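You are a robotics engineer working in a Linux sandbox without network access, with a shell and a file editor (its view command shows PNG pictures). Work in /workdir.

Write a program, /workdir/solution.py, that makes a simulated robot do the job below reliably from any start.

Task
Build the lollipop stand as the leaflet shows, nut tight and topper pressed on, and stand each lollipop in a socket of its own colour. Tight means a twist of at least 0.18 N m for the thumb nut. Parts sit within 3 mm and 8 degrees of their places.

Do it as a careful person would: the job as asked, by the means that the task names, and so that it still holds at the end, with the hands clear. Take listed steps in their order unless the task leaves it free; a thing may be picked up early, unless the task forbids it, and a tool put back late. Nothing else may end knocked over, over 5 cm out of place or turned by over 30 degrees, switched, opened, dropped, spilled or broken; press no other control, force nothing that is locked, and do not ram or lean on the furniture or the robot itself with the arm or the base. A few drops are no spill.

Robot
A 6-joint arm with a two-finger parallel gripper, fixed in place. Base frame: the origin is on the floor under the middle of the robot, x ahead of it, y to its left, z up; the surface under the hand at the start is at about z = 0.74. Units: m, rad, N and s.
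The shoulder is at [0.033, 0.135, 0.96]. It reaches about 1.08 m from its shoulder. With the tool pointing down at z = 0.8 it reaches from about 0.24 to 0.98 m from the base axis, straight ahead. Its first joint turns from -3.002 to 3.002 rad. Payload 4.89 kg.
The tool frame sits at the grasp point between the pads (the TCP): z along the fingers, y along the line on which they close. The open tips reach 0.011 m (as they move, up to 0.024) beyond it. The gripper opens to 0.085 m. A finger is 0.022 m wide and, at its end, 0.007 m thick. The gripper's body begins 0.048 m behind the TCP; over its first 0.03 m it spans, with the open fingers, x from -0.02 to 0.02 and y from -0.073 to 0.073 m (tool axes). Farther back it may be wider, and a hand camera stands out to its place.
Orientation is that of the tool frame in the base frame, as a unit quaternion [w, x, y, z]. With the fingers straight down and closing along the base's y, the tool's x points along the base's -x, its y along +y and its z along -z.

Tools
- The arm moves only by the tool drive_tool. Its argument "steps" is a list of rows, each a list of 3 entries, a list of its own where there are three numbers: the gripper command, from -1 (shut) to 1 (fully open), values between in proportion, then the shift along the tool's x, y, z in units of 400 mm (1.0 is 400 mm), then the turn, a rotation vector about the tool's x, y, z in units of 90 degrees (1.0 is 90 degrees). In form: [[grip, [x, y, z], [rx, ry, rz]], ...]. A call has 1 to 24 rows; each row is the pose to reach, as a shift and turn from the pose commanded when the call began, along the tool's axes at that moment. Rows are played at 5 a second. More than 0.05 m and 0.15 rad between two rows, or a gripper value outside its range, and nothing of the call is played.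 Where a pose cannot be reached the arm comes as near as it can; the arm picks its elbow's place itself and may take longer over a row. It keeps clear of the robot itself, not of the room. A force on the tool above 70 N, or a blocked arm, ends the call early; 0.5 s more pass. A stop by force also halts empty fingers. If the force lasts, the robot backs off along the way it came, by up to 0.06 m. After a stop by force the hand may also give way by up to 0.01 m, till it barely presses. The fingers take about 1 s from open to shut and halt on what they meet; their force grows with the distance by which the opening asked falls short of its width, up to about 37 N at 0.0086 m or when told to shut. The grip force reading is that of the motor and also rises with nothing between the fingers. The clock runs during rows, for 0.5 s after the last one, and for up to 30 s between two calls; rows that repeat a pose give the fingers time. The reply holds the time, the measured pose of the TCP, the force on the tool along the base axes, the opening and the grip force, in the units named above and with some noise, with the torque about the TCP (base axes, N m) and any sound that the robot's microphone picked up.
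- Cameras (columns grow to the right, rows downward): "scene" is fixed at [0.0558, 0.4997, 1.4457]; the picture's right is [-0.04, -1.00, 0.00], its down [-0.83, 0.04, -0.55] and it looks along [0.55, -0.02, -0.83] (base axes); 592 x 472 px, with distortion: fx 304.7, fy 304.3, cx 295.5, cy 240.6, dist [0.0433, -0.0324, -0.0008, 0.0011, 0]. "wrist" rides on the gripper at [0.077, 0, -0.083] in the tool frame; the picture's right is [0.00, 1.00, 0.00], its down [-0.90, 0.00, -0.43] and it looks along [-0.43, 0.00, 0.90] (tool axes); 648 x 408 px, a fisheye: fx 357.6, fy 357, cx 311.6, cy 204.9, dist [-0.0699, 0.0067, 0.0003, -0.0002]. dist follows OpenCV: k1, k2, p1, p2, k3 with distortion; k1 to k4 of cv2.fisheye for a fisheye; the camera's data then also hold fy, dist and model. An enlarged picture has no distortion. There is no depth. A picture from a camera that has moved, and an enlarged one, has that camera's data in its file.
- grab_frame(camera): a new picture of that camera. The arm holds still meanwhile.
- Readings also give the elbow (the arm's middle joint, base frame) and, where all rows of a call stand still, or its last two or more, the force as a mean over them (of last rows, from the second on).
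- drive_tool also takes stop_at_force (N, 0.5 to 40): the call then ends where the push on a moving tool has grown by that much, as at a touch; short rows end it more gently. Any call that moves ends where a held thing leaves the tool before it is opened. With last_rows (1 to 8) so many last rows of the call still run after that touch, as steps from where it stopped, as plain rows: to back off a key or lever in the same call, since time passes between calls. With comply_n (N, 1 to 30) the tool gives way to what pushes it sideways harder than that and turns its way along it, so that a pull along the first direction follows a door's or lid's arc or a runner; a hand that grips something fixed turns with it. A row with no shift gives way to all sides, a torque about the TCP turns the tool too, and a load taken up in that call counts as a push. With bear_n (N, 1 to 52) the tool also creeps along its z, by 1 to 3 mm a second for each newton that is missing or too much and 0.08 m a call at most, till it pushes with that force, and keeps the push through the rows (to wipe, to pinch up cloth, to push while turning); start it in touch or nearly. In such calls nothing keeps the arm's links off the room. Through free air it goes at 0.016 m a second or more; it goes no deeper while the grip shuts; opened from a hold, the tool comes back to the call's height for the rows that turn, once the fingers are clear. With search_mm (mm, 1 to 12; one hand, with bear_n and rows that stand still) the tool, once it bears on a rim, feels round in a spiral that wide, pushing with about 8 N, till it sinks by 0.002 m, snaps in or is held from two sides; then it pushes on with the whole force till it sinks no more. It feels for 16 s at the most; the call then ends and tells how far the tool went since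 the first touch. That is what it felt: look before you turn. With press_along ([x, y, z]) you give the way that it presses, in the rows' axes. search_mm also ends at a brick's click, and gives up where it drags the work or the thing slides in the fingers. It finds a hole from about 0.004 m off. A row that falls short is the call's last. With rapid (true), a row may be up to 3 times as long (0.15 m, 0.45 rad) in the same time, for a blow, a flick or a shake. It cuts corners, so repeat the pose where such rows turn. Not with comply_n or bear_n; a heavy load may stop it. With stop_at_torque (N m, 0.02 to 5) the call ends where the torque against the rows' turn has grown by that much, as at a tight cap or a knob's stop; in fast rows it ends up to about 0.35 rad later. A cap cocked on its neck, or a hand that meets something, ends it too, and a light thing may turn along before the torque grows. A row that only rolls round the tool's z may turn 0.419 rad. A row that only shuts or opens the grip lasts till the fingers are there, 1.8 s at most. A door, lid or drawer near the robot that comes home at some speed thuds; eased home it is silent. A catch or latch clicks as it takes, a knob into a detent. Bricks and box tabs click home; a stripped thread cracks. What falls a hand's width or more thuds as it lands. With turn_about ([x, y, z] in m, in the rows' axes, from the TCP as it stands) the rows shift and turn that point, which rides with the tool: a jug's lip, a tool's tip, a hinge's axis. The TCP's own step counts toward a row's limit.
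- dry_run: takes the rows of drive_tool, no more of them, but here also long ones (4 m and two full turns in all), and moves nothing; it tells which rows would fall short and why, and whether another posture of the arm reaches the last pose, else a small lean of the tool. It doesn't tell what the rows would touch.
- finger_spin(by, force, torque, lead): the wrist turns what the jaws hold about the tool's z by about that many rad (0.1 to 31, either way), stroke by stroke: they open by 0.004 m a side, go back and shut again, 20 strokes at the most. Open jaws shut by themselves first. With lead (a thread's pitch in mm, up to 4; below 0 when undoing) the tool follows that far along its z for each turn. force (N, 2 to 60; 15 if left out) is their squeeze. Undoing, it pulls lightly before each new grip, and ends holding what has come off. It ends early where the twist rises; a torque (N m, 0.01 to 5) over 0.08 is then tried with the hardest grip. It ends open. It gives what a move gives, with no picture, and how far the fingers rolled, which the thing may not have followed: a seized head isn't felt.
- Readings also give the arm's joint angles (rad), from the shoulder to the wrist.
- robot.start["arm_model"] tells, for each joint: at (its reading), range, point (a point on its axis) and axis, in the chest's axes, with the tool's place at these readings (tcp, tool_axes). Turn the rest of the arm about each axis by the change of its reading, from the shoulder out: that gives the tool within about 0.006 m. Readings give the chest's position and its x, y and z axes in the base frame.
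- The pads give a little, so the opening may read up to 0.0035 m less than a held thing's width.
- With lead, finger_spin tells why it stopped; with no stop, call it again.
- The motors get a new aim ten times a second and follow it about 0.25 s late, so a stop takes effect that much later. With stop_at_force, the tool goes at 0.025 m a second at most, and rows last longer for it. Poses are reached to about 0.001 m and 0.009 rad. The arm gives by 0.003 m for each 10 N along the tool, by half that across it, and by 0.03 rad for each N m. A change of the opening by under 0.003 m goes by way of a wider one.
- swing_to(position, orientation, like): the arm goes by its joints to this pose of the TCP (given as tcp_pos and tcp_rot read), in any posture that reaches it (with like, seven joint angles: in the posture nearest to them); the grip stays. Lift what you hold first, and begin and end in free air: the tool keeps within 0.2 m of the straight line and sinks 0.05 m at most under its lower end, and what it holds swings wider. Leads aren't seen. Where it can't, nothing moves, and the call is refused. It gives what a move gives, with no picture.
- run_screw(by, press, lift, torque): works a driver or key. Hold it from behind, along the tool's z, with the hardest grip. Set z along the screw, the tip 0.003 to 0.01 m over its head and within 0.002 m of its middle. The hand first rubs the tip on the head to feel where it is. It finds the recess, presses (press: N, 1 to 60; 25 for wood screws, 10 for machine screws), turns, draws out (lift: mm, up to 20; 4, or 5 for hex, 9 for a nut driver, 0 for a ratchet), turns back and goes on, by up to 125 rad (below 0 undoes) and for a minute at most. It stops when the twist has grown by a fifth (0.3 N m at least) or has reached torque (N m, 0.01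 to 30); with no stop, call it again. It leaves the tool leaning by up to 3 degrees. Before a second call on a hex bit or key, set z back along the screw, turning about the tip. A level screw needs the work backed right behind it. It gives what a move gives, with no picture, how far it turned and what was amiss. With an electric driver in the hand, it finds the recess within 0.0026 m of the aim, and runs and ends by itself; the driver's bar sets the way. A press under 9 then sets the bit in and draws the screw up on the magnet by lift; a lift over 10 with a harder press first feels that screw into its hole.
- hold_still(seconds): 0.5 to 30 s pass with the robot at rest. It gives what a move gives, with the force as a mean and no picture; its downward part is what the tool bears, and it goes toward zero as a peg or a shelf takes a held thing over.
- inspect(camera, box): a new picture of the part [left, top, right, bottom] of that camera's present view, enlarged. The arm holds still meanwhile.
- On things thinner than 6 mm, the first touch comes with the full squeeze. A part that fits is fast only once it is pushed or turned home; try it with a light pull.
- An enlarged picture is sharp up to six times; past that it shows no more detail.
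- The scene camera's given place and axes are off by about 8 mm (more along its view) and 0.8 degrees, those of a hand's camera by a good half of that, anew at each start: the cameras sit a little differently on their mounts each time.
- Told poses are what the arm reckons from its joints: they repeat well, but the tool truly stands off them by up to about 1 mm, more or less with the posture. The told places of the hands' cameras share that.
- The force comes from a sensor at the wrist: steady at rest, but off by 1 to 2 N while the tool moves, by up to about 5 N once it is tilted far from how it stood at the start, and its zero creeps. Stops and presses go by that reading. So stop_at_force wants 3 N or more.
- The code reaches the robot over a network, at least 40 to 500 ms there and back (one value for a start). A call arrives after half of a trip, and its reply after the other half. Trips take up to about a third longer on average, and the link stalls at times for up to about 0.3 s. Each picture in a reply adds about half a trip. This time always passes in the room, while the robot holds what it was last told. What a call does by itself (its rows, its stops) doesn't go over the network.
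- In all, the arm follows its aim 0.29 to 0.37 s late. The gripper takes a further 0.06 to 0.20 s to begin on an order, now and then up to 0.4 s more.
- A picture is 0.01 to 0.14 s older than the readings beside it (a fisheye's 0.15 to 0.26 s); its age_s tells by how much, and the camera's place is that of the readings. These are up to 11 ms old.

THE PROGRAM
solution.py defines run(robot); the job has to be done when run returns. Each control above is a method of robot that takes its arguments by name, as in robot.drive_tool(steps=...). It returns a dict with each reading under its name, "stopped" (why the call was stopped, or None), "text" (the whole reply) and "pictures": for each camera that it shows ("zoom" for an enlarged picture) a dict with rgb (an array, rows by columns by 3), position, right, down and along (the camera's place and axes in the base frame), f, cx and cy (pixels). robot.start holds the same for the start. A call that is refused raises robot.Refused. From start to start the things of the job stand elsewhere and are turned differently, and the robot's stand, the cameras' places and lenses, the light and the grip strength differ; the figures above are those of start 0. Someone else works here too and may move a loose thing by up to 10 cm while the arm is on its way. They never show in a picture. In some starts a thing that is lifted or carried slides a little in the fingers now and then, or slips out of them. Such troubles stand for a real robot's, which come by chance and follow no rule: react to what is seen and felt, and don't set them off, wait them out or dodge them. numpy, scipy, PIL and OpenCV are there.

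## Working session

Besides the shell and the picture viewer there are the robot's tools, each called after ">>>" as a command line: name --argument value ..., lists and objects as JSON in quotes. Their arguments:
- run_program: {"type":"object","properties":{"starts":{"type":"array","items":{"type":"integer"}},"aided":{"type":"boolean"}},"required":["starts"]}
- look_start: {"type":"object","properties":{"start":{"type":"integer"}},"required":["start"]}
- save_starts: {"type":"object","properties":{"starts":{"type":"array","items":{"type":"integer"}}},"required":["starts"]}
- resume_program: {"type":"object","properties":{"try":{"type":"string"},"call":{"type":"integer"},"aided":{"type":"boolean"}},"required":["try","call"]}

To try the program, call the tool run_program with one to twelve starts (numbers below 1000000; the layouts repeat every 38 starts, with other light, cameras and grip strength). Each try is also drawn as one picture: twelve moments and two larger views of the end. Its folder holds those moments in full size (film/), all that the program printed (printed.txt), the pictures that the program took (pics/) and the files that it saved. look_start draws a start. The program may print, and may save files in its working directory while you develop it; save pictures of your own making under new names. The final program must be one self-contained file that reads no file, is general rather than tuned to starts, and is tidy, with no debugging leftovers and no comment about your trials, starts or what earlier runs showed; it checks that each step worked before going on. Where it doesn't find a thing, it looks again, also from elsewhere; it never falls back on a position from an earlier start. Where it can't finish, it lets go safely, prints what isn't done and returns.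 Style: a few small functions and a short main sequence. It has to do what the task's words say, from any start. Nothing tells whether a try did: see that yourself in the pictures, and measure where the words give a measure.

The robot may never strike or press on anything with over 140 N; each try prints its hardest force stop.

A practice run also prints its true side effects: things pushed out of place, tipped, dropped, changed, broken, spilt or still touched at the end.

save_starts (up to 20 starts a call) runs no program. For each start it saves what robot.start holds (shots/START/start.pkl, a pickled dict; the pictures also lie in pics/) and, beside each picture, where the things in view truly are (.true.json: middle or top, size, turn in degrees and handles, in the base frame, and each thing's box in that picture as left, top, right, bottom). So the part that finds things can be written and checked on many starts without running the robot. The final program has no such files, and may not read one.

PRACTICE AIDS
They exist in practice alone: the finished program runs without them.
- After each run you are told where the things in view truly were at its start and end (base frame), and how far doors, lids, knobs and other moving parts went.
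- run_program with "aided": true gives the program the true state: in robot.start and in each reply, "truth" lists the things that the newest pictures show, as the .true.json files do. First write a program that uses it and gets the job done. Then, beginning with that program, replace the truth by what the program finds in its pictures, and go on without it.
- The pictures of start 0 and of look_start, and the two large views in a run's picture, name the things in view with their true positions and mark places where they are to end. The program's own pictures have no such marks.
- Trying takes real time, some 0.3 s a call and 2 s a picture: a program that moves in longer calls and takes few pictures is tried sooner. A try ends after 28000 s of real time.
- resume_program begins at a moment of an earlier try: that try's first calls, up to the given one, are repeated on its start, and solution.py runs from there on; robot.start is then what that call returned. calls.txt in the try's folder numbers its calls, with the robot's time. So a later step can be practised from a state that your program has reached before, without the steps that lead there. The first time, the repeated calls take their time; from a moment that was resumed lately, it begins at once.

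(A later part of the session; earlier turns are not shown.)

```bash
cd /workdir/dev; sed -n 1,240p src/60_job.py
```

```text
# ---------------------------------------------------------------- picking up and putting down

NUDGES = 0.0012 * np.array([(0, 0), (0, 0), (1, 0), (-1, 0), (0, 1), (0, -1), (2, 0), (-2, 0)])


def backed_off(tool, rise=0.0):
    return shifted(tool, rise * UP - BACK_OFF * axis_of(tool))


def approach(arm, scene, tool):
    if close_to(tool, arm.pose):
        arm.slide(tool)
    else:
        arm.travel(tool, scene.relief())


def measure_hold(arm):
    """See how the held part sits between the fingers. Returns the view without that part."""
    kind = arm.held.kind
    view = arm.look(NEAR if kind.is_lollipop else WIDE)
    seen = fit_held(Thing(kind, arm.pose @ arm.held.pose), arm.pose, view)
    if seen.score < 0.5:
        raise Trouble(f"the {kind.name} is not seen in the hand")
    arm.held = Thing(kind, inv(arm.pose) @ seen.pose, seen.score)
    return view.behind(solids_of([seen]))


def grasp(arm, scene, thing, grip):
    """Feel the way down to a grip, shut the fingers and lift."""
    kind, nearly = grip.kind, shifted(grip.tool, -0.008 * axis_of(grip.tool))
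    scene.failed_grips.append(grip.tool)
    rows = line([arm.aim, backed_off(grip.tool), nearly], 0.005) + line([nearly, grip.tool], 0.002)
    if arm.drive(rows, stop_at_force=5):
        if np.linalg.norm(place_of(arm.pose) - place_of(grip.tool)) > 0.004:
            raise Trouble(f"something is in the way of the fingers at the {kind.name}")
        arm.slide(shifted(arm.pose, 0.001 * UP))
    arm.set_gap(0)
    scene.loose.remove(thing)
    if not max(kind.width - 0.005, kind.width / 2) < arm.width < kind.width + 0.003:
        arm.set_gap(grip.gap)
        raise Trouble(f"the fingers did not close on the {kind.name}")
    scene.failed_grips.pop()
    arm.held = Thing(kind, inv(arm.pose) @ thing.pose)
    if kind.reversible and axis_of(arm.held.pose)[0] > 0.35:
        arm.held = arm.held.reversed
    arm.slide(within_reach(shifted(arm.aim, 0.07 * UP)))


def pick(arm, scene, thing, goals):
    """Take a thing up, after a close look at it. Returns the spots that it may go to."""
    for looks in range(4):
        grip, spots = plan_pick(scene, thing, goals, arm.pose)
        if grip.cost == np.inf:
            raise Trouble(f"there is no way to grip the {thing.kind.name}")
        arm.gap, above = grip.gap, within_reach(backed_off(grip.tool, 0.045))
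        settled = looks == 3 or looks > 0 and close_to(above, arm.pose)
        approach(arm, scene, above)
        if settled:
            break
        scene.confirm(thing, arm.look())
    grasp(arm, scene, thing, grip)
    measure_hold(arm)
    return spots


def standoff(arm, scene, spot, tool):
    """A pose near a spot from which the camera sees both the held part and where it is to go. Over a
    tier, it sees the end of a stick against the socket's colour."""
    if spot.host in (None, scene.rack):
        return shifted(tool, (spot.depth + 0.03) * UP)
    if spot.host is not scene.foot:
        sight = apply(tool, EYE)[0] - place_of(spot.pose)
        return shifted(tool, (spot.depth - 0.006) * UP + 0.02 * sight / sight[2])
    aside = unit(-tool[:3, 0] * [1, 1, 0]) * (0.015 if arm.held.kind.keyed else arm.held.kind.radius + 0.015)
    return within_reach(made_safe(shifted(tool, (spot.depth + 0.02) * UP + aside), scene.relief(), arm.points))


def lower(arm, spot, tool):
    """Feel the way down to a tool pose, slowly where the part may meet an edge. Returns whether the
    part is so far on its way that it can only end on its seat."""
    kind, edges = arm.held.kind, np.array([spot.depth, spot.depth + POST_TOP - STUD_TOP, 0])
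    heights = [spot.depth + 0.005]
    while heights[-1] > -0.001:
        heights.append(max(heights[-1] - (0.0015 if abs(edges - heights[-1]).min() < 0.008 else 0.005), -0.001))
    rows = [shifted(tool, height * UP) for height in heights]
    arm.slide(shifted(tool, (arm.aim[2, 3] - tool[2, 3]) * UP), rows[0])
    arm.sounds = ""
    arm.drive(rows, stop_at_force=4 if kind.is_lollipop else 8)
    short = arm.pose[2, 3] - tool[2, 3]
    if kind.is_lollipop and spot.host:
        return short < spot.depth / 2 and (spot.host.kind is RACK or runs_into_socket(arm, spot))
    last_edge = edges[1] if edges[1] > 0.001 else edges[0]
    return short < max(0.004, last_edge - 0.015) or "snap" in arm.sounds


def runs_into_socket(arm, spot):
    """Whether the held lollipop's pale stick is seen to cover a coloured socket's mouth, but not its wall."""
    view, mouth = arm.look(NEAR), along(spot.pose, spot.depth)
    away = unit((mouth - place_of(view.camera)) * [1, 1, 0])
    middles = mouth + [0.003 * away, -0.0072 * away - 0.002 * UP]
    rgb = sample(view.rgb, view.project(middles + np.linspace(-0.004, 0.004, 17)[:, None, None] * np.cross(UP, away)))
    saturation = cv2.blur(1 - rgb.min(-1) / (rgb.max(-1) + 1), (1, 3))
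    at_mouth, at_wall = saturation.min(0) / saturation[:, 1].max()
    return at_mouth < 0.6 and at_wall > 0.5


def let_go(arm, gap):
    """Open the fingers and back away; a part that could roll off first comes to rest between them."""
    held, arm.held = arm.held, None
    if tilt_of(arm.pose @ held.pose) > 0.5:
        arm.set_gap(min(gap, held.kind.width + 0.006))
        arm.call("hold_still", seconds=2)
    arm.set_gap(gap)
    arm.slide(backed_off(arm.aim), within_reach(backed_off(arm.aim, 0.04)))


def put(arm, scene, spots):
    """Carry the held part to the best of these spots and leave it there. Returns that spot."""
    kind, seen, nudges = arm.held.kind, None, list(NUDGES)
    for _ in range(2 * len(NUDGES)):
        grip, spot = plan_put(scene, kind, arm.held.pose, spots, arm.pose)
        if grip.cost == np.inf or not nudges:
            break
        near = standoff(arm, scene, spot, grip.tool)
        if spot is seen and close_to(near, arm.pose, 0.005):
            nudge = unit(grip.tool[:3, :2].T * [1, 1, 0]).T @ nudges.pop(0)
            if lower(arm, spot, shifted(grip.tool, nudge)):
                let_go(arm, grip.gap)
                return spot
            arm.slide(shifted(arm.aim, (near[2, 3] - arm.aim[2, 3]) * UP), near)
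            spot.onward += 0 if spot.host else HALT_COST
        approach(arm, scene, near)
        view, seen = measure_hold(arm), spot
        if spot.host:
            scene.fit_host(spot.host, view)
    raise Trouble(f"the {kind.name} does not go into its place")


def move_part(arm, scene, thing, goals):
    """Pick a thing up, put it on a goal or a halt, and see that it stays. Returns whether it was a goal."""
    kind, spot = thing.kind, put(arm, scene, pick(arm, scene, thing, goals))
    view, thing = arm.look(), Thing(kind, spot.pose)
    if spot not in goals:
        scene.loose.append(thing)
        scene.confirm(thing, view)
    elif scene.shows(thing, [view]):
        scene.stand.append(thing)
    else:
        raise Trouble(f"the {kind.name} did not stay where it was put")
    return spot in goals


def withdraw(arm, scene):
    """Get the hand away from whatever it was at, and set down on the bare table what it holds."""
    arm.drive(line([arm.aim, within_reach(shifted(arm.aim, 0.05 * UP) if arm.held else backed_off(arm.aim, 0.03))]))
    if arm.held:
        kind = arm.held.kind
        halts = [spot for spot in scene.halts(kind, Relief(solids_of(scene.things()))) if not spot.host]
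        if not halts:
            raise Trouble(f"there is no room to set the {kind.name} down")
        grip = plan_put(scene, kind, arm.held.pose, halts, arm.pose)[0]
        place = place_of(halts[0].pose) * [1, 1, 0] + (TABLE + tip_reach(kind.width) + 0.002) * UP
        tool = grip.tool if grip.cost < np.inf else tool_pose(place, -UP, np.float64(0))
        arm.travel(shifted(tool, 0.09 * UP), ALOFT)
        arm.drive(line([arm.aim, tool], 0.002), stop_at_force=4)
        scene.loose.append(Thing(LOLLIPOPS.get(kind.colour, kind), arm.pose @ arm.held.pose))
        let_go(arm, kind.width + 0.018)


def is_in_place(arm, scene, thing, views):
    """Whether a part is seen on the stand. A lollipop that these views may hide is also looked for from above."""
    seen = scene.shows(thing, views)
    if not seen and thing.kind.is_lollipop:
        arm.travel(lookout(thing.middle + (thing.middle - scene.foot.middle) * [0.5, 0.5, 0], 1.06, angle=0), ALOFT)
        seen = scene.shows(thing, [arm.look()])
    return seen


def review(arm, scene):
    """Look at the stand from all sides and bring the scene up to date. Returns the views."""
    views, arm.gap = [], 0
    for pose in foot_poses(place_of(scene.foot.pose)):
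        arm.travel(pose, ALOFT)
        views.append(arm.look())
    scene.find_stand(views)
    if len(scene.tiers) < 2 and (foot := find_post(arm, scene.foot.pose)).score > SURE:
        scene.foot.pose = foot.pose
    scene.stand = [thing for thing in scene.stand if not thing.in_socket or is_in_place(arm, scene, thing, views)]
    for view in views:
        scene.observe(view)
    return views


def take_stock(arm, scene):
    """Withdraw and review, again if that meets with trouble itself."""
    for _ in range(3):
        try:
            withdraw(arm, scene)
            return review(arm, scene)
        except Trouble as trouble:
            failure = trouble
    raise failure


# ---------------------------------------------------------------- the job

TRIES = 12
TIGHT = 0.27  # N m at the wrist, with a margin for its sensor
SEATED = 0.47  # leaves enough for the seat even when the nut rubs on the collar


def look_closer(arm, scene, thing):
    arm.gap = 0
    arm.travel(lookout(thing.middle, 1.06, lean=np.interp(apart(thing.middle, SHOULDER), [0.7, 1.1], [0, 0.5])), ALOFT)
    scene.confirm(thing, arm.look())


def seek(arm, scene, kind, spare):
    """Look about until all but `spare` parts of a kind are known for sure: closer at what may be one,
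    else all over the table."""
    poses = [pose for turned in (0.1, -0.5, 0.5) for pose in survey_poses(place_of(scene.foot.pose), turned)]
    while poses and scene.missing(kind) > spare:
        unsure = [thing for thing in scene.loose_parts(kind) if thing.score <= SURE and scene.doubted(thing) < 2]
        if unsure:
            with suppress(NotThere):
                look_closer(arm, scene, unsure[0])
        else:
            arm.gap = 0
            arm.travel(poses.pop(0), ALOFT)
            scene.observe(arm.look())


def route_cost(arm, scene, thing, goals, without=()):
    scene = copy(scene)
    scene.loose = [other for other in scene.loose if other not in without]
    return plan_pick(scene, thing, goals, arm.pose)[0].cost
```

```bash
cd /workdir/dev; sed -n 241,470p src/60_job.py
```

```text
def first_move(arm, scene, things, goals):
    """The easiest of these things with its goals, or else a neighbour that blocks one. None if there is neither."""
    costs = [route_cost(arm, scene, thing, goals) for thing in things]
    if min(costs, default=np.inf) < np.inf:
        return things[np.argmin(costs)], goals
    for thing in things:
        others = sorted(scene.loose, key=lambda other: apart(other.middle, thing.middle))[1:]
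        near = [other for other in others if apart(other.middle, thing.middle) < 0.3]
        if route_cost(arm, scene, thing, goals, near) < np.inf:
            alone = [other for other in near if route_cost(arm, scene, thing, goals, [other]) < np.inf]
            for other in alone + near:
                if route_cost(arm, scene, other, []) < np.inf:
                    return other, []
    return None


def next_move(arm, scene, kind, goals):
    """The thing to move next, and its goals, to get a part of this kind to one of these."""
    seek(arm, scene, kind, kind.count - sum(thing.kind is kind for thing in scene.stand) - 1)
    if not (things := scene.loose_parts(kind)):
        raise DeadEnd(f"the {kind.name} is not in sight")
    if not (move := first_move(arm, scene, things, goals)):
        look_closer(arm, scene, things[0])
        raise DeadEnd(f"there is no way to bring the {kind.name} to its place")
    return move


def bring(arm, scene, kind, goals):
    """Take a part of this kind to one of the goals, through halts and troubles as they come."""
    failure, tries = None, 0
    while tries < TRIES:
        try:
            if failure:
                views = take_stock(arm, scene)
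                for thing in (Thing(kind, goal.pose) for goal in goals):
                    if scene.missing(kind) > 0 and is_in_place(arm, scene, thing, views):
                        scene.stand.append(thing)
                        return
            if move_part(arm, scene, *next_move(arm, scene, kind, goals)):
                return
            failure, tries = None, tries + 1
        except Trouble as trouble:
            failure, tries = trouble, tries + trouble.tries
    raise Trouble(failure or f"the {kind.name} was set down too often")


def is_trapped(scene, thing):
    """Whether the stand, as it grows, would make a loose thing hard or impossible to grip."""
    fixtures = [scene.rack, scene.leaflet, scene.foot]
    now, later = (pick_options(thing, solids_of(fixtures + more)).cost.min() for more in ([], scene.stand_before(thing.kind)))
    return later > now + 5


def hardest_socket(scene, foot):
    """What the lower tier's least accessible socket would cost if the foot had this pose. It is the better,
    the more leans of the hand can serve it."""
    stand = stacked_on(foot)
    relief, costs = Relief(solids_of(stand + [scene.leaflet, scene.wall])), []
    for kind, spots in free_sockets([], stand[:2]).items():
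        tools = np.array([spot.pose for spot in spots])[:, None, None] @ holds(kind)[0][3:6]
        costs += [cost.min() + 2 * np.isinf(cost).sum() for cost in judge(relief, kind, tools).cost.min(2)]
    return max(costs)


def in_the_way(things, site):
    """Those things that the foot would meet at this pose."""
    return [thing for thing in things if Relief(solids_of([thing])).rise(along(site, 0.004)[None], 0.085) > 0]


def better_site(scene):
    """A pose close by for the foot, if the leaflet or the arm's reach bars a socket where it is."""
    if hardest_socket(scene, scene.foot.pose) < np.inf:
        return None
    shifts = np.concatenate([distance * heading(np.arange(12) * np.pi / 6) for distance in (0.045, 0.08, 0.12)])
    sites = [site for site in shifted(scene.foot.pose, shifts) if not in_the_way([scene.rack, scene.tray], site)]
    costs = [hardest_socket(scene, site) + 50 * apart(place_of(site), scene.foot.middle)
             + 2 * len(in_the_way(scene.loose, site)) for site in sites]
    return sites[np.argmin(costs)] if min(costs, default=np.inf) < np.inf else None


def move_foot(arm, scene, site):
    """Take the foot by its flat post, just clear of the table, to this pose."""
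    tools = spun(scene.foot.pose @ frame((POST_TOP - 0.008) * UP, turn([np.pi, 0, 0])), [0, np.pi])
    tool, arm.gap = tools[abs(posture(tools).roll).argmin()], 0.04
    goal = site @ inv(scene.foot.pose) @ tool
    arm.travel(shifted(tool, 0.07 * UP), scene.relief())
    if not arm.drive(line([arm.aim, tool], 0.004), stop_at_force=5):
        arm.set_gap(0)
        if arm.width > 0.004:
            arm.drive(line([arm.aim, shifted(tool, 0.006 * UP), shifted(goal, 0.006 * UP), goal], 0.003))
            for thing in scene.stand:
                thing.pose = goal @ inv(tool) @ thing.pose
        arm.set_gap(0.04)
    arm.slide(shifted(arm.aim, 0.04 * UP))
    take_stock(arm, scene)


def make_room(arm, scene):
    """Make sure where all parts are. While it can still be done, shift the foot if a socket would be out
    of reach, and move away what lies by it or behind it."""
    kinds = list(LOOSE)
    for _ in range(TRIES):
        try:
            while kinds:
                seek(arm, scene, kinds.pop(), 0)
            site = better_site(scene)
            awkward = [] if site is None else in_the_way(scene.loose, site)
            if site is not None and not awkward:
                move_foot(arm, scene, site)
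            elif move := first_move(arm, scene, awkward + [thing for thing in scene.loose if is_trapped(scene, thing)], []):
                move_part(arm, scene, *move)
            else:
                return
        except Trouble:
            take_stock(arm, scene)


def spin_nut(arm, scene, tool):
    """Spin the nut down its thread until it begins to bear."""
    arm.gap = NUT.width + 0.016
    arm.travel(shifted(tool, 0.04 * UP), scene.relief())
    arm.drive(line([arm.aim, tool], 0.003), stop_at_force=5)
    for _ in range(4):
        if arm.call("finger_spin", by=31, force=15, torque=0.12, lead=1.0)["stopped"]:
            break
    arm.aim = arm.pose


def twist_home(arm, tool):
    """Turn the nut on in small steps until it seats hard, pressing so that the stand stays put.
    Returns whether the wrist came to bear the twist that makes it tight."""
    arm.slide(tool, spun(tool, -2.0))
    idle, twists = arm.torque, np.zeros(1)
    arm.set_gap(0)
    while posture(arm.aim).roll < 2.6 and twists.max() < SEATED and sum(twists > TIGHT) < 24:
        arm.drive(2 * [spun(arm.aim, 0.035)], bear_n=11)
        twists = np.append(twists, arm.torque - idle)
    arm.set_gap(NUT.width + 0.016)
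    arm.aim = arm.pose
    arm.slide(shifted(arm.aim, 0.06 * UP))
    return twists.max() >= SEATED or sum(twists > TIGHT) > 3


def tighten(arm, scene):
    """Make the nut tight, and see that it has come all the way down."""
    nut = scene.stand[-1]
    for _ in range(3):
        tool = tool_pose(along(scene.foot.pose, NUT_TIGHT + 0.029), -UP, np.float64(0))
        spin_nut(arm, scene, shifted(tool, 0.002 * UP))
        tight = twist_home(arm, tool)
        views = take_stock(arm, scene)
        guesses = [shifted(scene.foot.pose, height * UP) for height in (NUT_TIGHT, STACK[NUT])]
        nut.pose = best_fit(NUT.shape, guesses, views, (0.0005, 0.0005, 0.003, 1e-6, 1e-6, 1e-6), 0.004)[0]
        if tight and nut.pose[2, 3] - guesses[0][2, 3] < 0.0025:
            return
    raise Trouble("the thumb nut does not get tight")


def press_topper(arm, scene):
    """Press on the topper with shut fingers, harder each time, until it has been heard to snap on."""
    top = tool_pose(along(scene.foot.pose, STACK[TOPPER] + TOPPER.length + tip_reach(0)), -UP, np.float64(0))
    for force in (15, 30):
        if "snap" not in arm.sounds:
            arm.gap = 0
            arm.travel(shifted(top, 0.015 * UP), scene.relief())
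            arm.drive(line([arm.aim, shifted(top, -0.015 * UP)], 0.001), stop_at_force=force)
            arm.slide(shifted(top, 0.03 * UP))
    if "snap" not in arm.sounds:
        raise Trouble("the topper does not snap on")


def build_stand(arm, scene):
    for kind, height in STACK.items():
        if kind is LARGE_TIER:
            make_room(arm, scene)
        bring(arm, scene, kind, [Spot(frame(height * UP), scene.foot, STUD_TOP - height)])
        if kind is NUT:
            tighten(arm, scene)
    press_topper(arm, scene)


def fill_tier(arm, scene, tier):
    """Stand lollipops in a tier, the easiest first."""
    given_up = set()
    while free := {kind: goals for kind, goals in free_sockets(scene.stand, [tier]).items() if kind not in given_up}:
        kind = min(free, key=lambda kind: min([route_cost(arm, scene, thing, free[kind])
                                               for thing in scene.loose_parts(kind)], default=np.inf))
        try:
            bring(arm, scene, kind, free[kind])
        except Trouble:
            given_up.add(kind)
            take_stock(arm, scene)


def stand_lollipops(arm, scene):
    """Fill the lower tier, then the upper one, and see that every socket has its lollipop."""
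    for _ in range(2):
        for tier in scene.tiers:
            fill_tier(arm, scene, tier)
        take_stock(arm, scene)
        if not free_sockets(scene.stand, scene.tiers):
            return
    raise Trouble("not every socket has its lollipop")


def give_up(arm, scene, trouble):
    """Let go safely and say what is not done."""
    placed = [thing.kind for thing in scene.stand] if scene else []
    print(f"Not done: {trouble}. Still to place:", ", ".join(kind.name for kind in LOOSE if placed.count(kind) < kind.count))
    try:
        withdraw(arm, scene)
    except Trouble as another:
        print(f"The hand is not clear: {another}")


def run(robot):
    arm, scene = Arm(robot), None
    try:
        scene = survey(arm)
        build_stand(arm, scene)
        stand_lollipops(arm, scene)
    except Trouble as trouble:
        give_up(arm, scene, trouble)
```

View /workdir/tmp/a.png

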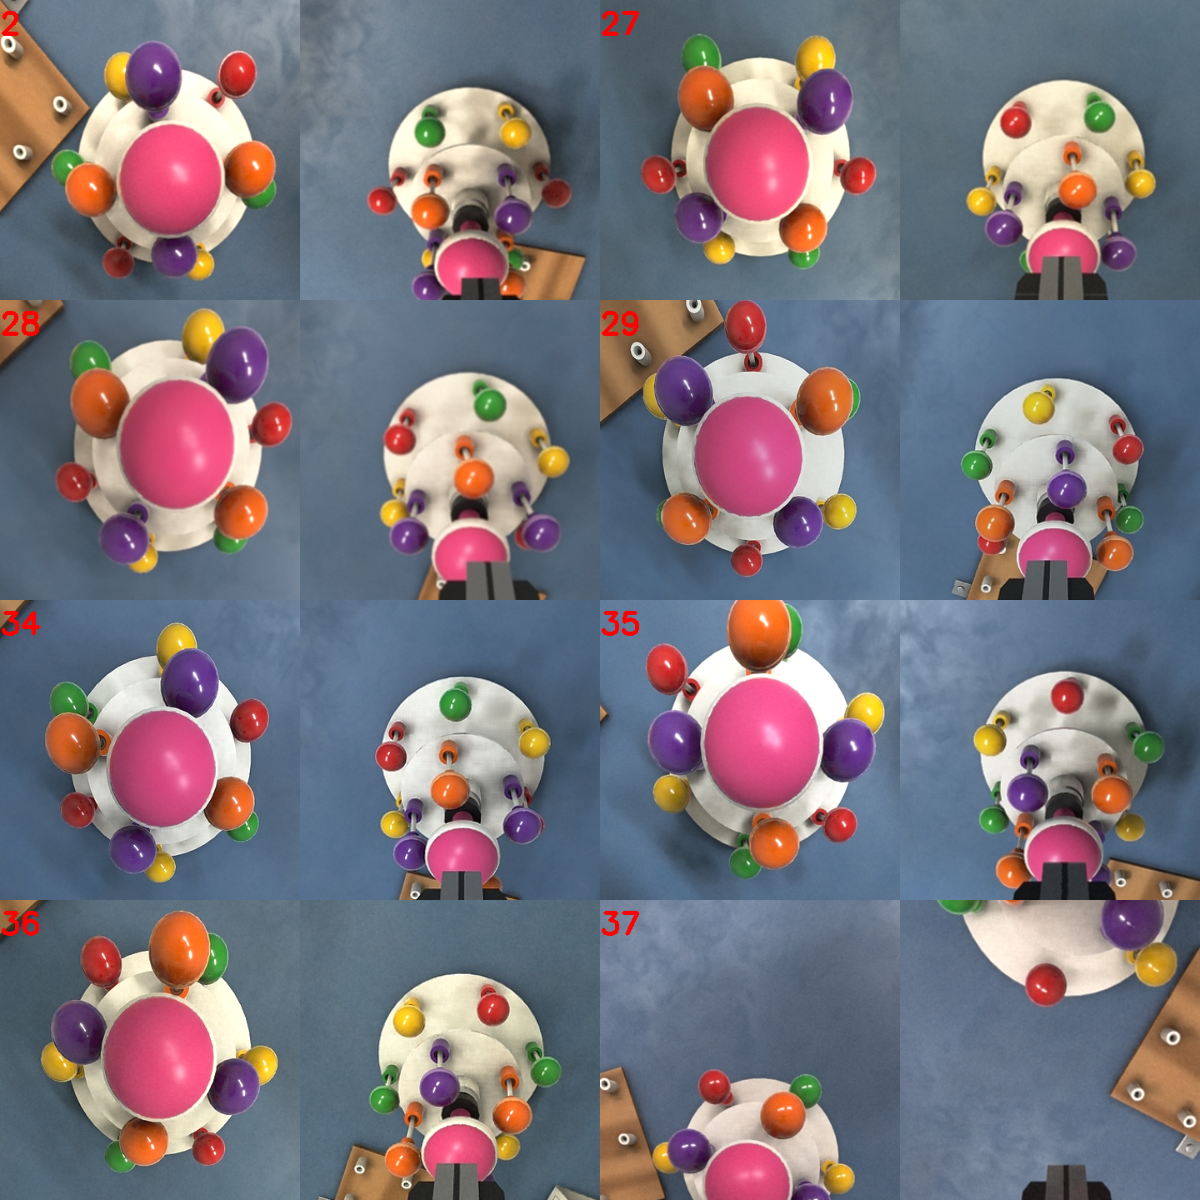

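```bash
cd /workdir; for d in runs/033_* runs/032_* runs/031_*; do echo -n "$(basename $d): "; grep -E 'twist (True|False)' $d/log.txt | sed -e 's/.*twist//' -e 's/0\.//g' -e 's/,//g' | awk '{printf "%s n=%d ", $1,NF-1; for(i=(NF>42?NF-42:2);i<=NF;i++) printf " %s",$i; print ""}'; done; cat dev/x_debug.py
```

```text
033_start2: True n=98  14 15 17 16 15 18 15 15 13 18 2 25 28 3 3 28 29 3 33 28 28 29 28 3 28 3 3 26 28 22 28 26 25 26 28 29 31 31 33 33 35 0 -01]
033_start27: True n=124  25 26 28 26 29 26 23 17 21 15 19 2 17 14 12 03 17 2 19 22 2 26 29 44 34 29 29 23 24 21 19 16 14 11 05 21 32 37 42 38 48 01 0]
033_start28: True n=89  15 16 17 17 17 18 17 19 16 18 18 18 21 15 18 15 14 06 02 06 07 13 17 19 18 2 23 23 22 26 23 25 23 26 24 22 23 22 22 26 46 -02 -01]
033_start29: True n=120  15 15 12 08 05 05 06 1 17 21 2 2 18 19 17 16 15 17 15 15 16 26 29 18 18 22 12 19 18 2 22 21 21 23 38 26 26 28 37 42 49 0 0]
033_start34: True n=137  26 22 16 13 12 08 04 12 27 36 43 42 34 3 22 22 2 15 12 11 06 03 09 2 32 34 33 31 3 31 23 25 23 35 33 32 31 29 27 39 46 0 -02]
033_start35: True n=83  14 12 12 12 15 15 13 13 11 13 17 18 14 18 15 16 16 15 18 18 17 19 2 2 18 22 2 23 22 21 22 26 17 21 24 27 27 27 25 28 46 -03 -04]
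033_start36: True n=101  09 11 12 15 14 13 14 13 15 11 17 21 19 23 18 14 14 14 15 13 15 18 19 19 2 19 27 27 23 21 17 17 22 24 27 29 3 3 34 31 47 -01 -01]
033_start37: True n=113  18 16 15 14 15 11 11 21 25 25 29 27 25 24 26 31 28 33 29 31 37 36 33 35 37 4 42 43 46 39 35 33 34 34 44 4 42 48 42 43 38 01 01]
032_start23: True n=100  16 17 17 17 18 19 19 22 22 2 21 22 19 2 24 24 24 22 24 24 27 26 26 26 26 4 45 41 3 35 27 29 22 18 13 16 06 24 35 41 47 0 0]
032_start24: True n=83  15 14 15 16 11 14 15 12 13 13 15 16 14 15 17 18 19 2 2 23 19 22 19 19 22 15 23 19 2 23 24 22 21 23 25 25 24 26 28 37 52 -02 -04]
032_start25: True n=80  15 17 17 16 16 16 15 2 19 18 17 2 16 18 22 19 17 19 19 2 2 26 19 22 26 21 25 2 21 23 24 23 24 27 25 24 28 3 28 3 49 -01 -01]
032_start26: True n=115  06 -04 07 16 21 26 19 17 24 34 24 24 29 24 23 18 12 13 1 -02 16 27 36 45 38 37 37 4 38 39 35 41 39 32 33 31 35 4 45 44 47 01 0]
032_start28: True n=80  15 14 13 15 17 15 18 15 15 14 18 16 17 19 18 23 16 16 18 2 19 19 18 25 19 21 2 23 21 23 22 25 25 25 29 26 22 26 28 25 47 0 -01]
032_start30: True n=131  3 23 25 23 21 12 05 12 2 3 32 45 35 33 29 29 24 23 19 17 13 1 06 21 32 41 48 37 36 32 42 43 41 4 35 31 26 23 28 42 51 02 01]
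032_start31: True n=136  28 12 14 1 09 06 05 13 21 29 33 28 25 23 23 19 24 24 24 34 31 3 23 31 3 36 39 41 44 33 35 4 39 36 32 31 19 23 22 35 41 01 -02]
032_start32: True n=103  17 17 22 2 21 22 18 19 2 22 25 24 24 21 22 19 22 27 23 27 27 27 3 28 23 26 41 42 35 27 2 18 21 18 09 09 11 18 36 44 5 02 0]
031_start10: True n=89  14 18 14 17 18 18 2 19 19 17 18 19 19 2 21 21 19 18 2 22 23 2 23 28 26 26 23 24 24 27 25 28 24 26 24 27 27 28 26 36 51 03 01]
031_start14: True n=123  22 22 23 22 28 23 25 26 26 24 25 28 24 18 23 23 21 16 15 11 1 04 16 23 32 42 39 34 29 21 26 25 15 31 36 37 33 2 32 4 51 0 -01]
031_start15: True n=124  11 14 14 13 11 15 07 13 08 09 07 09 05 09 13 15 17 19 17 16 16 14 22 17 33 25 22 34 34 26 32 31 15 23 2 17 23 31 38 44 49 -02 -03]
031_start17: True n=89  16 18 15 18 17 19 18 2 2 21 2 18 2 18 23 19 24 19 21 21 24 25 23 23 2 19 18 17 12 14 15 23 18 23 25 28 23 23 26 43 57 -01 0]
031_start19: True n=95  2 17 21 18 19 19 18 23 2 2 21 22 23 21 23 25 23 24 31 25 26 26 28 29 25 26 29 28 4 37 32 22 27 16 13 1 07 13 25 37 46 -01 01]
031_start20: True n=95  15 11 06 13 14 18 18 16 17 17 17 2 19 2 19 21 19 19 2 17 22 21 16 2 22 19 24 19 23 26 25 29 22 26 27 3 27 31 29 32 58 0 -01]
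031_start21: True n=81  12 13 12 13 15 15 12 14 16 16 15 15 16 15 13 17 17 19 16 14 2 18 16 19 23 22 2 21 18 23 23 34 21 23 25 22 27 25 26 24 46 -01 -01]
031_start22: True n=117  22 2 21 14 17 19 14 14 12 1 09 04 -02 07 16 19 15 2 19 19 22 18 2 19 18 33 25 26 24 14 17 15 14 15 23 28 27 32 36 42 48 01 0]


# ================================================================ development only
import pickle as _pickle, time as _time, os as _os, traceback as _tb
_log = open("log.txt", "w", buffering=1)
_state = dict(n=0, calls=0, clock=0, arm=None, scene=None, im=None, view=None)
np.set_printoptions(precision=1, suppress=True, linewidth=200)


def _say(*a):
    print(f"[{_state['calls']:4d} {_state['clock']:6.1f}]", *a, file=_log)


def _wrap(owner, name):
    def deco(new):
        old = owner[name] if isinstance(owner, dict) else getattr(owner, name)
        def both(*a, **k):
            return new(old, *a, **k)
        if isinstance(owner, dict):
            owner[name] = both
        else:
            setattr(owner, name, both)
    return deco


def _mm(v):
    return np.asarray(v) * 1000


def _lean(hold):
    a = -axis_of(hold)
    return np.degrees([np.arctan2(a[0], a[2]), np.arcsin(a[1])])


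@_wrap(Arm, "call")
def _(old, self, control, **k):
    _state["arm"] = self
    _state["calls"] += 1
    if _state["clock"] > 1900:
        raise SystemError("out of time")
    r = old(self, control, **k)
    _state["clock"] = r.get("clock", _state["clock"])
    _state["truth"] = r.get("truth")
    _state.setdefault("twists", []).append(r.get("wrist_torque", [0, 0, 0])[2])
    if "out of reach" in r.get("text", ""):
        _say("  ?? SHORT", r["text"].partition("out of reach")[2].partition("\n")[0])
    if _state["calls"] == 1:
        _say(list(r))
    heard = [l for l in r.get("text", "").split("\n") if "heard" in l]
    if r.get("stopped") or heard or control == "finger_spin":
        _say("   ", control, "STOP" if r.get("stopped") else "", (r.get("stopped") or "").split(": the force on the tool changed")[0], heard or "", "F", r.get("contact_force"), "z", r.get("tcp_pos")[2], "w", r.get("width"), r["text"].split("\n")[0][:150] if control == "finger_spin" else "")
    return r


@_wrap(Arm, "snap")
def _(old, self, *a):
    shot = old(self, *a), self.pose, self.width
    _state["n"] += 1
    _os.makedirs("shots", exist_ok=True)
    scene = _state["scene"]
    pack = lambda things: [(t.kind.name, t.pose.copy()) for t in things]
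    pic = dict(shot[0], rgb=cv2.imencode(".png", shot[0]["rgb"])[1])
    _pickle.dump(dict(pic=pic, tool=shot[1], width=shot[2], fix=self.fix, balance=self.balance, truth=_state["truth"],
                      held=pack([self.held] if self.held else []), calls=_state["calls"],
                      scene=scene and dict(fixtures=pack(scene.things()[:4]), stand=pack(scene.stand), loose=pack(scene.loose), bare=scene.bare, failed=list(scene.failed_grips))),
                 open(f"shots/{_state['n']:03d}.pkl", "wb"))
    return shot[0]


@_wrap(Scene, "__init__")
def _(old, self, *a):
    old(self, *a)
    _state["scene"] = self
    _say("scene: foot", _mm(place_of(self.foot.pose)), "yaw", np.degrees(bearing(self.foot.pose[:3, 0])).round(1), round(self.foot.score, 2),
         "fixtures", [round(t.score, 2) for t in self.things()[:3]], "loose", len(self.loose),
         [(t.kind.name, round(t.score, 2)) for t in self.loose if t.score < 0.75], "fix", _mm(place_of(_state["arm"].fix)), np.degrees(rotvec_of(_state["arm"].fix[:3, :3])))


@_wrap(Scene, "confirm")
def _(old, self, thing, view):
    before, known = thing.pose, list(self.loose)
    seen = refit(thing, [self.unhidden(view, thing)], 0.008, self.floor)
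    _say(f"  #{_state['n']} confirm", thing.kind.name, f"s {seen.score:.2f} moved", _mm(seen.middle - thing.middle), f"tilt {np.degrees(tilt_of(seen.pose)):.0f}")
    old(self, thing, view)
    if np.linalg.norm(seen.middle - thing.middle) > 0.003 or abs(tilt_of(seen.pose) - tilt_of(thing.pose)) > 0.2:
        _say("  ?? RESEEN", thing.kind.name, _mm(thing.middle - seen.middle), f"tilt {np.degrees(tilt_of(thing.pose)):.0f}")


@_wrap(Scene, "observe")
def _(old, self, view):
    known = list(self.loose)
    old(self, view)
    gone, new = [t for t in known if t not in self.loose], [t for t in self.loose if t not in known]
    if gone or new:
        _say(f"  #{_state['n']} observe: gone", [(t.kind.name, _mm(t.middle).round()) for t in gone], "new", [(t.kind.name, _mm(t.middle).round(), round(t.score, 2)) for t in new])


@_wrap(Scene, "fit_host")
def _(old, self, host, view):
    before, _state["fits"] = host.pose, []
    try:
        old(self, host, view)
    finally:
        _say(f"       host {host.kind.name}", _mm(place_of(host.pose) - place_of(before)), "turn", np.degrees(rotvec_of(host.pose[:3, :3] @ before[:3, :3].T)), "s", _state["fits"])


@_wrap(globals(), "fit")
def _(old, *a):
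    r = old(*a)
    _state.setdefault("fits", []).append(round(float(r[1]), 2))
    return r


@_wrap(globals(), "measure_hold")
def _(old, arm):
    before, _state["fits"] = arm.held, []
    try:
        return old(arm)
    finally:
        h, k = arm.held, arm.held.kind
        _say(f"  #{_state['n']} hold s", _state["fits"], "grip", _mm(along(h.pose, k.grip)), "lean", _lean(h.pose), "tip moved", _mm(place_of(h.pose) - place_of(before.pose)), f"w {arm.width * 1000:.1f}")
        if np.linalg.norm(place_of(h.pose) - place_of(before.pose)) > 0.004:
            _say("  ?? HOLD CHANGED", k.name, _mm(place_of(h.pose) - place_of(before.pose)), f"#{_state['n']}")


@_wrap(globals(), "grasp")
def _(old, arm, scene, thing, grip):
    _say("   grasp", "BY STICK" * (grip.kind is not thing.kind), f"cost {grip.cost:.1f} gap {grip.gap * 1000:.0f} lean", _lean(inv(grip.tool) @ thing.pose).round(), f"tool tilt {180 - np.degrees(tilt_of(grip.tool)):.0f}")
    return old(arm, scene, thing, grip)


@_wrap(globals(), "pick")
def _(old, arm, scene, thing, goals):
    _say("PICK", thing.kind.name, _mm(thing.middle).round(), f"tilt {np.degrees(tilt_of(thing.pose)):.0f}", "goals", len(goals))
    return old(arm, scene, thing, goals)


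@_wrap(globals(), "lower")
def _(old, arm, spot, tool):
    r = old(arm, spot, tool)
    _say("   lower on" if r else "  ?? MISSED", spot.host.kind.name if spot.host else "table", f"short {(arm.pose[2, 3] - tool[2, 3]) * 1000:.1f} raised {((tool @ arm.held.pose)[2, 3] - spot.pose[2, 3]) * 1000:.1f}", "side", _mm(place_of(arm.pose) - place_of(tool))[:2], arm.held.kind.name)
    return r


@_wrap(Scene, "shows")
def _(old, self, thing, views):
    _state["fits"] = []
    r = old(self, thing, views)
    if len(views) == 1 or _state["fits"][-1] < 0.7:
        _say(f"  #{_state['n']} shows", thing.kind.name, r, _state["fits"])
    return r


@_wrap(globals(), "runs_into_socket")
def _(old, arm, spot):
    r = old(arm, spot)
    _say(f"  #{_state['n']}", "in socket" if r else "?? NOT IN SOCKET", spot.host.kind.name)
    return r


@_wrap(globals(), "twist_home")
def _(old, *a):
    _state["twists"] = []
    r = old(*a)
    _say("   twist", r, _state["twists"])
    return r


@_wrap(Scene, "find_stand")
def _(old, self, views):
    _state["fits"], before = [], [(t, t.pose) for t in self.stand if t.kind.keyed]
    try:
        old(self, views)
    finally:
        _say(f"  #{_state['n']} find_stand", _state["fits"][:4], [(_mm(place_of(t.pose) - place_of(p)), np.degrees(rotvec_of(t.pose[:3, :3] @ p[:3, :3].T))[2].round(1).item()) for t, p in before])


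@_wrap(globals(), "find_post")
def _(old, arm, disc):
    r = old(arm, disc)
    _say(f"  #{_state['n']} post s {r.score:.2f}", _mm(place_of(r.pose) - place_of(disc)), "turned", ((np.degrees(bearing(r.pose[:3, 0]) - bearing(disc[:3, 0])) + 90) % 180 - 90).round(1))
    return r


@_wrap(globals(), "tighten")
def _(old, arm, scene):
    old(arm, scene)
    _say("   nut at", _mm(place_of(scene.stand[-1].pose) - place_of(scene.foot.pose)), _state["fits"][-2:])


@_wrap(globals(), "move_foot")
def _(old, arm, scene, site):
    _say("?? MOVE FOOT by", _mm(place_of(site) - place_of(scene.foot.pose)))
    old(arm, scene, site)
    _say("?? foot off site by", _mm(place_of(scene.foot.pose) - place_of(site)))


@_wrap(globals(), "move_part")
def _(old, arm, scene, thing, goals):
    r = old(arm, scene, thing, goals)
    _say(f"  #{_state['n']} left", thing.kind.name, "at goal" if r else "at halt")
    return r


def _trouble(self, *a):
    Exception.__init__(self, *a)
    _say("!! TROUBLE", *a)


Trouble.__init__ = _trouble


@_wrap(globals(), "run")
def _(old, robot):
    t = _time.time()
    try:
        old(robot)
    except Exception:
        _say(_tb.format_exc())
        print("CRASH")
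    _say(f"END real {_time.time() - t:.0f}s cpu {_time.process_time():.0f}s pictures {_state['n']} MB {__import__('resource').getrusage(0).ru_maxrss >> 10}")
```

```bash
cd /workdir; for d in runs/033_* runs/032_* runs/031_* runs/030_*; do echo -n "$(basename $d): "; grep -A12 -E 'twist (True|False)' $d/log.txt | grep -E 'find_stand|nut at' | sed -e 's/.*find_stand//' -e 's/array//g' -e 's/.*nut at/ nut/' -e 's/  */ /g' | cut -c1-120 | tr '\n' ' '; echo; done; ls runs/033_start2; grep -B8 -E 'twist (True|False)' runs/033_start2/log.txt | cut -c1-900
```

```text
033_start2:  [0.7, 0.93, 0.75] [(([-0.2, 0.1, -0.3]), -4.9), (([-0.7, -0.3, -0.4]), -4.8), (([-0.7, 0.2, -0.8]), -6.8)]  nut [ 0. -0. 166.5] [0.67, 0.64] 
033_start27:  [0.72, 0.93, 0.77] [(([ 0.5, -0.3, -0. ]), -4.9), (([ 0.1, -0.3, -0.3]), -4.8), (([-0.2, -0.2, -0.3]), -6.5)]  nut [ -0.1 -0.3 165.8] [0.75, 0.74]  [0.85, 0.93, 0.72] [(([-0.1, -0.1, -0.1]), -0.0), (([-0. , 0. , 0.1]), -0.0), (([-0.1, -0. , -0.2]), -0.1)] 
033_start28:  [0.67, 0.95, 0.76] [(([0.6, 0.6, 0. ]), -4.8), (([ 0.3, -0.4, 0.2]), -4.8), (([ 0.6, 0.3, -0.3]), -6.6)]  nut [ -0. -0.2 166.2] [0.68, 0.68] 
033_start29:  [0.72, 0.95, 0.79] [(([-0.2, 0.4, -0.6]), -4.8), (([-0.7, -0.2, -0.7]), -4.7), (([-0.1, 0.2, -0.9]), -6.5)]  nut [ -0.1 -0.4 166.6] [0.8, 0.77] 
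033_start34:  [0.59, 0.95, 0.84] [(([ 1.6, 1.5, -0.6]), -3.9), (([ 0.6, 1.4, -0.6]), -6.0), (([ 1.2, 1.2, -0.6]), -8.0)]  nut [ -0.1 0.3 167.5] [0.76, 0.75] 
033_start35:  [0.67, 0.94, 0.79] [(([ 1.1, -0.2, -0.5]), -4.4), (([ 0. , 0.4, -0.6]), -4.3), (([ 0.9, 0.2, -0.7]), -6.4)]  nut [ -0.4 0.1 166.6] [0.78, 0.78] 
033_start36:  [0.67, 0.93, 0.78] [(([ 1.1, 0.6, -0. ]), -3.7), (([0.4, 0.7, 0.1]), -3.7), (([ 1. , 0.8, -0.2]), -6.2)]  nut [ -0.3 -0. 167. ] [0.67, 0.67] 
033_start37:  [0.51, 0.94, 0.73] [(([-0.6, 3. , -0.2]), -2.9), (([-1.5, 2.8, -0.4]), -7.2), (([-0.7, 3.2, -0.6]), -9.0)]  nut [ -0. -0.1 166. ] [0.6, 0.53] 
032_start23:  [0.71, 0.95, 0.79] [(([0.3, 1.4, 0.1]), -4.3), (([ 0.5, 0.3, -0.1]), -4.2), (([ 0.4, 0.8, -0.2]), -5.8)]  nut [ 0. -0.4 166.1] [0.73, 0.65] 
032_start24:  [0.56, 0.95, 0.83] [(([ 0.1, 0.3, -0.2]), -3.5), (([ 0.3, -0. , -0. ]), -5.6), (([ 0.7, 0. , -0.1]), -6.8)]  nut [ 0. 0.1 167.5] [0.75, 0.74] 
032_start25:  [0.69, 0.95, 0.81] [(([ 1.3, -0.3, -0.2]), -4.7), (([-0.4, -0. , -0.3]), -4.7), (([ 0.6, 0.4, -0.4]), -6.8)]  nut [ -0.5 -0.1 166.6] [0.72, 0.72] 
032_start26:  [0.47, 0.71, 0.94, 0.81] [(([-0.6, 3.6, -0. ]), -9.2), (([-1.6, 3.1, -0. ]), -9.0), (([-1.1, 2.6, -0.3]), -11.2)]  nut [ 0.1 -0.1 167.5] [0.67, 0.7] 
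032_start28:  [0.66, 0.95, 0.72] [(([0.5, 0.7, 0.1]), -4.5), (([0.6, 0.1, 0.5]), -4.4), (([ 0.6, 0.6, -0.2]), -6.3)]  nut [ 0.1 -0.2 165.7] [0.65, 0.62]  [0.86, 0.94, 0.75] [(([-0.1, 0.1, 0.1]), -0.1), (([-0. , 0.1, 0.1]), -0.0), (([-0. , 0.2, 0.1]), -0.1)] 
032_start30:  [0.67, 0.93, 0.71] [(([ 0.6, 0.3, -0. ]), -4.5), (([-0.2, 0.2, -0.2]), -4.4), (([-0.1, 1.1, -0.3]), -6.5)]  nut [ -0.1 0.4 166.3] [0.73, 0.7] 
032_start31:  [0.55, 0.95, 0.76] [(([ 2.5, -0. , 0. ]), -3.9), (([ 1.9, 0.7, -0. ]), -5.8), (([ 1.7, -0.3, -0.2]), -7.9)]  nut [ -0.2 0. 166.4] [0.68, 0.63] 
032_start32:  [0.67, 0.94, 0.78] [(([-0.1, -0.1, 0.1]), -4.2), (([-0.3, -0.7, 0.1]), -4.0), (([-0.5, -0.5, 0. ]), -6.3)]  nut [ 0.5 -0.2 166.7] [0.71, 0.67] 
031_start10:  [0.63, 0.95, 0.76] [(([-0. , 1.6, -0.3]), -4.6), (([ 0.2, 0.3, -0.4]), -5.3), (([ 0.8, 0.5, -0.3]), -7.2)]  nut [ -0.2 -0.5 167.7] [0.63, 0.67] 
031_start14:  [0.75, 0.94, 0.78] [(([ 0.7, -0.4, 0. ]), -5.2), (([ 0.2, -0.5, 0.2]), -5.0), (([ 0.1, -1.1, -0.5]), -6.1)]  nut [ -0.2 0.2 165.9] [0.76, 0.76] 
031_start15:  [0.55, 0.94, 0.8] [(([-0.5, -0.6, -0.6]), -3.0), (([-1.8, 0.1, -0.8]), -5.2), (([-1.2, -0.6, -1. ]), -6.9)]  nut [ -0.1 0.2 166.2] [0.78, 0.75] 
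031_start17:  [0.74, 0.94, 0.82] [(([ 0.7, 0.1, -0.3]), -4.1), (([-0.2, -0.3, -0.1]), -3.7), (([-0.6, 0.3, -0.5]), -5.3)]  nut [ 0.1 0.1 168. ] [0.73, 0.76] 
031_start19:  [0.69, 0.96, 0.79] [(([0.4, 0.3, 0.2]), -4.8), (([-0.2, 0.9, -0.1]), -4.9), (([ 0.1, 0.7, -0.1]), -7.1)]  nut [ -0.4 -0.2 167.3] [0.68, 0.7] 
031_start20:  [0.69, 0.94, 0.79] [(([ 0.3, -0.1, -0.3]), -4.6), (([ 0.3, -0.1, -0.4]), -4.5), (([ 0.5, 0.1, -0.7]), -6.6)]  nut [ -0.3 0.2 166.7] [0.75, 0.74] 
031_start21:  [0.71, 0.94, 0.8] [(([-0.2, -0.1, -0.6]), -4.3), (([-0.3, -0.4, -0.6]), -4.2), (([ 0.2, -0.3, -1.3]), -5.9)]  nut [ 0.2 0.4 165.5] [0.79, 0.78] 
031_start22:  [0.58, 0.94, 0.79] [(([ 0.8, 1.2, -0. ]), -4.0), (([0.2, 1.5, 0. ]), -5.6), (([1.3, 1.4, 0.1]), -7.8)]  nut [ -0.2 0.2 167. ] [0.74, 0.73] 
030_start10: 
030_start13:  [0.57, 0.95, 0.78] [(([-0.5, 0.4, -0.3]), -3.2), (([ 0.2, 0.6, -0.4]), -5.6), (([ 0.9, 0.9, -0.7]), -8.1)]  nut [ 0.2 0.2 166.7] [0.68, 0.56] 
030_start14:  [0.72, 0.93, 0.77] [(([ 0.9, -0.3, -0.1]), -4.8), (([ 1. , -0.1, -0.1]), -4.7), (([ 0.7, -0.1, -0.5]), -6.2)]  nut [ -0.2 0.4 165.4] [0.77, 0.76] 
030_start16:  [0.69, 0.95, 0.79] [(([-0.7, 0.5, -0.3]), -4.5), (([ 0.3, 0.8, -0.2]), -4.4), (([ 0.5, 0.3, -0.2]), -6.5)]  nut [ 0.2 0.4 167.5] [0.77, 0.76] 
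030_start18:  [0.69, 0.95, 0.8] [(([ 0.5, 0.5, -0.4]), -3.1), (([-0.3, -0. , -0.6]), -3.0), (([ 0.5, 0.1, -0.6]), -5.7)]  nut [ -0.3 -0.2 167.3] [0.73, 0.74] 
030_start3:  [0.49, 0.71, 0.94, 0.8] [(([-1.6, 0.1, -0.4]), -7.0), (([-1.6, 0.7, -0.4]), -6.8), (([-1.6, 0.6, -0.5]), -8.5)]  nut [ 0. -0.3 166.9] [0.78, 0.78] 
030_start4:  [0.61, 0.95, 0.75] [(([ 0.2, -0.2, -0.4]), -4.2), (([ 0.2, 0.4, -0.6]), -5.0), (([ 0.5, 0.3, -0.9]), -6.7)]  nut [ 0.2 -0.1 165.9] [0.7, 0.67] 
030_start9:  [0.68, 0.94, 0.79] [(([ 0.5, 0.6, -0.4]), -4.7), (([-0.3, -0.9, -0.5]), -4.6), (([ 0.2, -0.2, -0.7]), -6.6)]  nut [ -0. -0.2 166.4] [0.78, 0.76] 
calls.txt
film
film.png
log.txt
pics
printed.txt
shots
solution.py
[ 114  234.8]   #36 hold s [1.0] grip [ 0.  -0.1 16.3] lean [0.4 0.1] tip moved [ 0.2 -0.3 -0.1] w 29.3
[ 114  234.8]        host foot [ 0.2 -0.   0.5] turn [0.  0.  0.1] s [0.81, 0.6]
[ 116  240.5]    lower on foot short -0.7 raised 0.0 side [ 0.1 -0.2] thumb nut
[ 119  243.4]   #37 shows thumb nut True [0.59]
[ 119  243.4]   #37 left thumb nut at goal
[ 122  315.1]     finger_spin    F [0.1, -0.8, -0.7] z 0.9363 w 0.0452 clock: 315.1
[ 123  378.8]     finger_spin    F [0.6, -0.3, -0.2] z 0.9342 w 0.0449 clock: 378.8
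[ 124  415.7]     finger_spin STOP the twist at the wrist rose to the torque asked for  F [0.7, -0.5, -0.8] z 0.9343 w 0.0452 clock: 415.7
[ 222  523.4]    twist True [0.0, 0.0, 0.01, 0.05, 0.05, 0.06, 0.06, 0.06, 0.07, 0.07, 0.07, 0.03, 0.05, 0.05, 0.06, 0.05, 0.03, -0.01, 0.07, 0.06, 0.06, 0.07, 0.1, 0.09, 0.09, 0.07, 0.1, 0.1, 0.12, 0.11, 0.11, 0.09, 0.11, 0.11, 0.13, 0.14, 0.1, 0.1, 0.02, 0.11, 0.1, 0.15, 0.13, 0.15, 0.18, 0.14, 0.14, 0.14, 0.15, 0.15, 0.12, 0.12, 0.12, 0.12, 0.1, 0.14, 0.15, 0.17, 0.16, 0.15, 0.18, 0.15, 0.15, 0.13, 0.18, 0.2, 0.25, 0.28, 0.3, 0.3, 0.28, 0.29, 0.3, 0.33, 0.28, 0.28, 0.29, 0.28, 0.3, 0.28, 0.3, 0.3, 0.26, 0.28, 0.22, 0.28, 0.26, 0.25, 0.26, 0.28, 0.29, 0.31, 0.31, 0.33, 0.33, 0.35, 0.0, -0.01]
```

```bash
cd /workdir; cat dev/x_probe.py; cat dev/build.sh; sed -n 120,128p runs/033_start2/calls.txt | cut -c1-250;  sed -n 216,226p runs/033_start2/calls.txt | cut -c1-250; for s in 28 35 36 37; do grep -E 'twist (True|False)' runs/033_start$s/log.txt | sed -e 's/.*twist//' -e 's/0\.//g' -e 's/,//g'; done
```

```text
def run(robot):
    arm = Arm(robot)
    arm.gap = NUT.width + 0.016
    tool = tool_pose(place_of(arm.pose) * [1, 1, 0] + (TABLE + NUT_TIGHT + 0.029) * UP, -UP, np.float64(0))
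    log = open("log.txt", "w", buffering=1)
    old = arm.call
    def call(*a, **k):
        r = old(*a, **k)
        print(f"t {r['clock']:.1f} T {r['wrist_torque'][2]:.2f} F {r['contact_force']} z {r['tcp_pos'][2]:.4f} w {r['width']:.4f} roll {posture(arm.pose).roll:.3f}", r["stopped"], arm.sounds, file=log)
        return r
    arm.call = call
    print(twist_home(arm, tool))
#!/bin/bash
# usage: build.sh [extra files appended]  -> /workdir/solution.py
cd /workdir; cat dev/src/*.py "$@" > solution.py; python3 -m py_compile solution.py && wc -l solution.py
120 246.1 s drive_tool
121 249.5 s drive_tool
122 315.1 s finger_spin
123 378.8 s finger_spin
124 415.7 s finger_spin
125 420.3 s drive_tool
126 421.4 s drive_tool
127 422.8 s drive_tool
128 423.9 s drive_tool
216 516.1 s drive_tool
217 517.2 s drive_tool
218 518.2 s drive_tool
219 519.3 s drive_tool
220 520.3 s drive_tool
221 522.2 s drive_tool
222 523.4 s drive_tool
223 524.5 s drive_tool
224 529.1 s drive_tool
225 531.6 s drive_tool
226 531.6 s inspect
 True [0 -01 0 06 07 07 09 06 05 07 07 07 07 08 06 08 09 1 11 12 11 11 11 12 13 12 13 13 12 13 11 14 13 12 12 02 12 16 13 12 16 15 15 16 17 17 15 16 17 17 17 18 17 19 16 18 18 18 21 15 18 15 14 06 02 06 07 13 17 19 18 2 23 23 22 26 23 25 23 26 24 22 23 22 22 26 46 -02 -01]
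 True [-05 -03 -02 06 02 04 04 05 03 03 06 06 06 08 08 1 1 1 09 12 08 1 12 1 12 1 11 1 1 1 09 13 11 12 11 13 11 13 12 13 14 12 12 12 15 15 13 13 11 13 17 18 14 18 15 16 16 15 18 18 17 19 2 2 18 22 2 23 22 21 22 26 17 21 24 27 27 27 25 28 46 -03 -04]
 True [-01 -03 -05 0 -04 07 06 07 07 09 08 09 09 1 09 12 1 12 11 11 13 12 13 13 15 12 12 12 15 15 14 15 16 15 13 14 16 14 15 15 15 19 16 18 17 17 15 13 16 15 11 12 1 09 07 05 02 01 09 11 12 15 14 13 14 13 15 11 17 21 19 23 18 14 14 14 15 13 15 18 19 19 2 19 27 27 23 21 17 17 22 24 27 29 3 3 34 31 47 -01 -01]
 True [02 02 03 04 08 09 08 09 05 -02 0 06 09 08 1 09 09 1 08 1 11 11 11 13 15 13 14 14 12 12 12 13 13 13 15 15 17 16 14 14 16 15 15 16 14 15 16 16 17 21 18 19 18 17 18 17 18 17 2 19 19 19 25 21 22 19 2 2 2 16 18 16 15 14 15 11 11 21 25 25 29 27 25 24 26 31 28 33 29 31 37 36 33 35 37 4 42 43 46 39 35 33 34 34 44 4 42 48 42 43 38 01 01]
```

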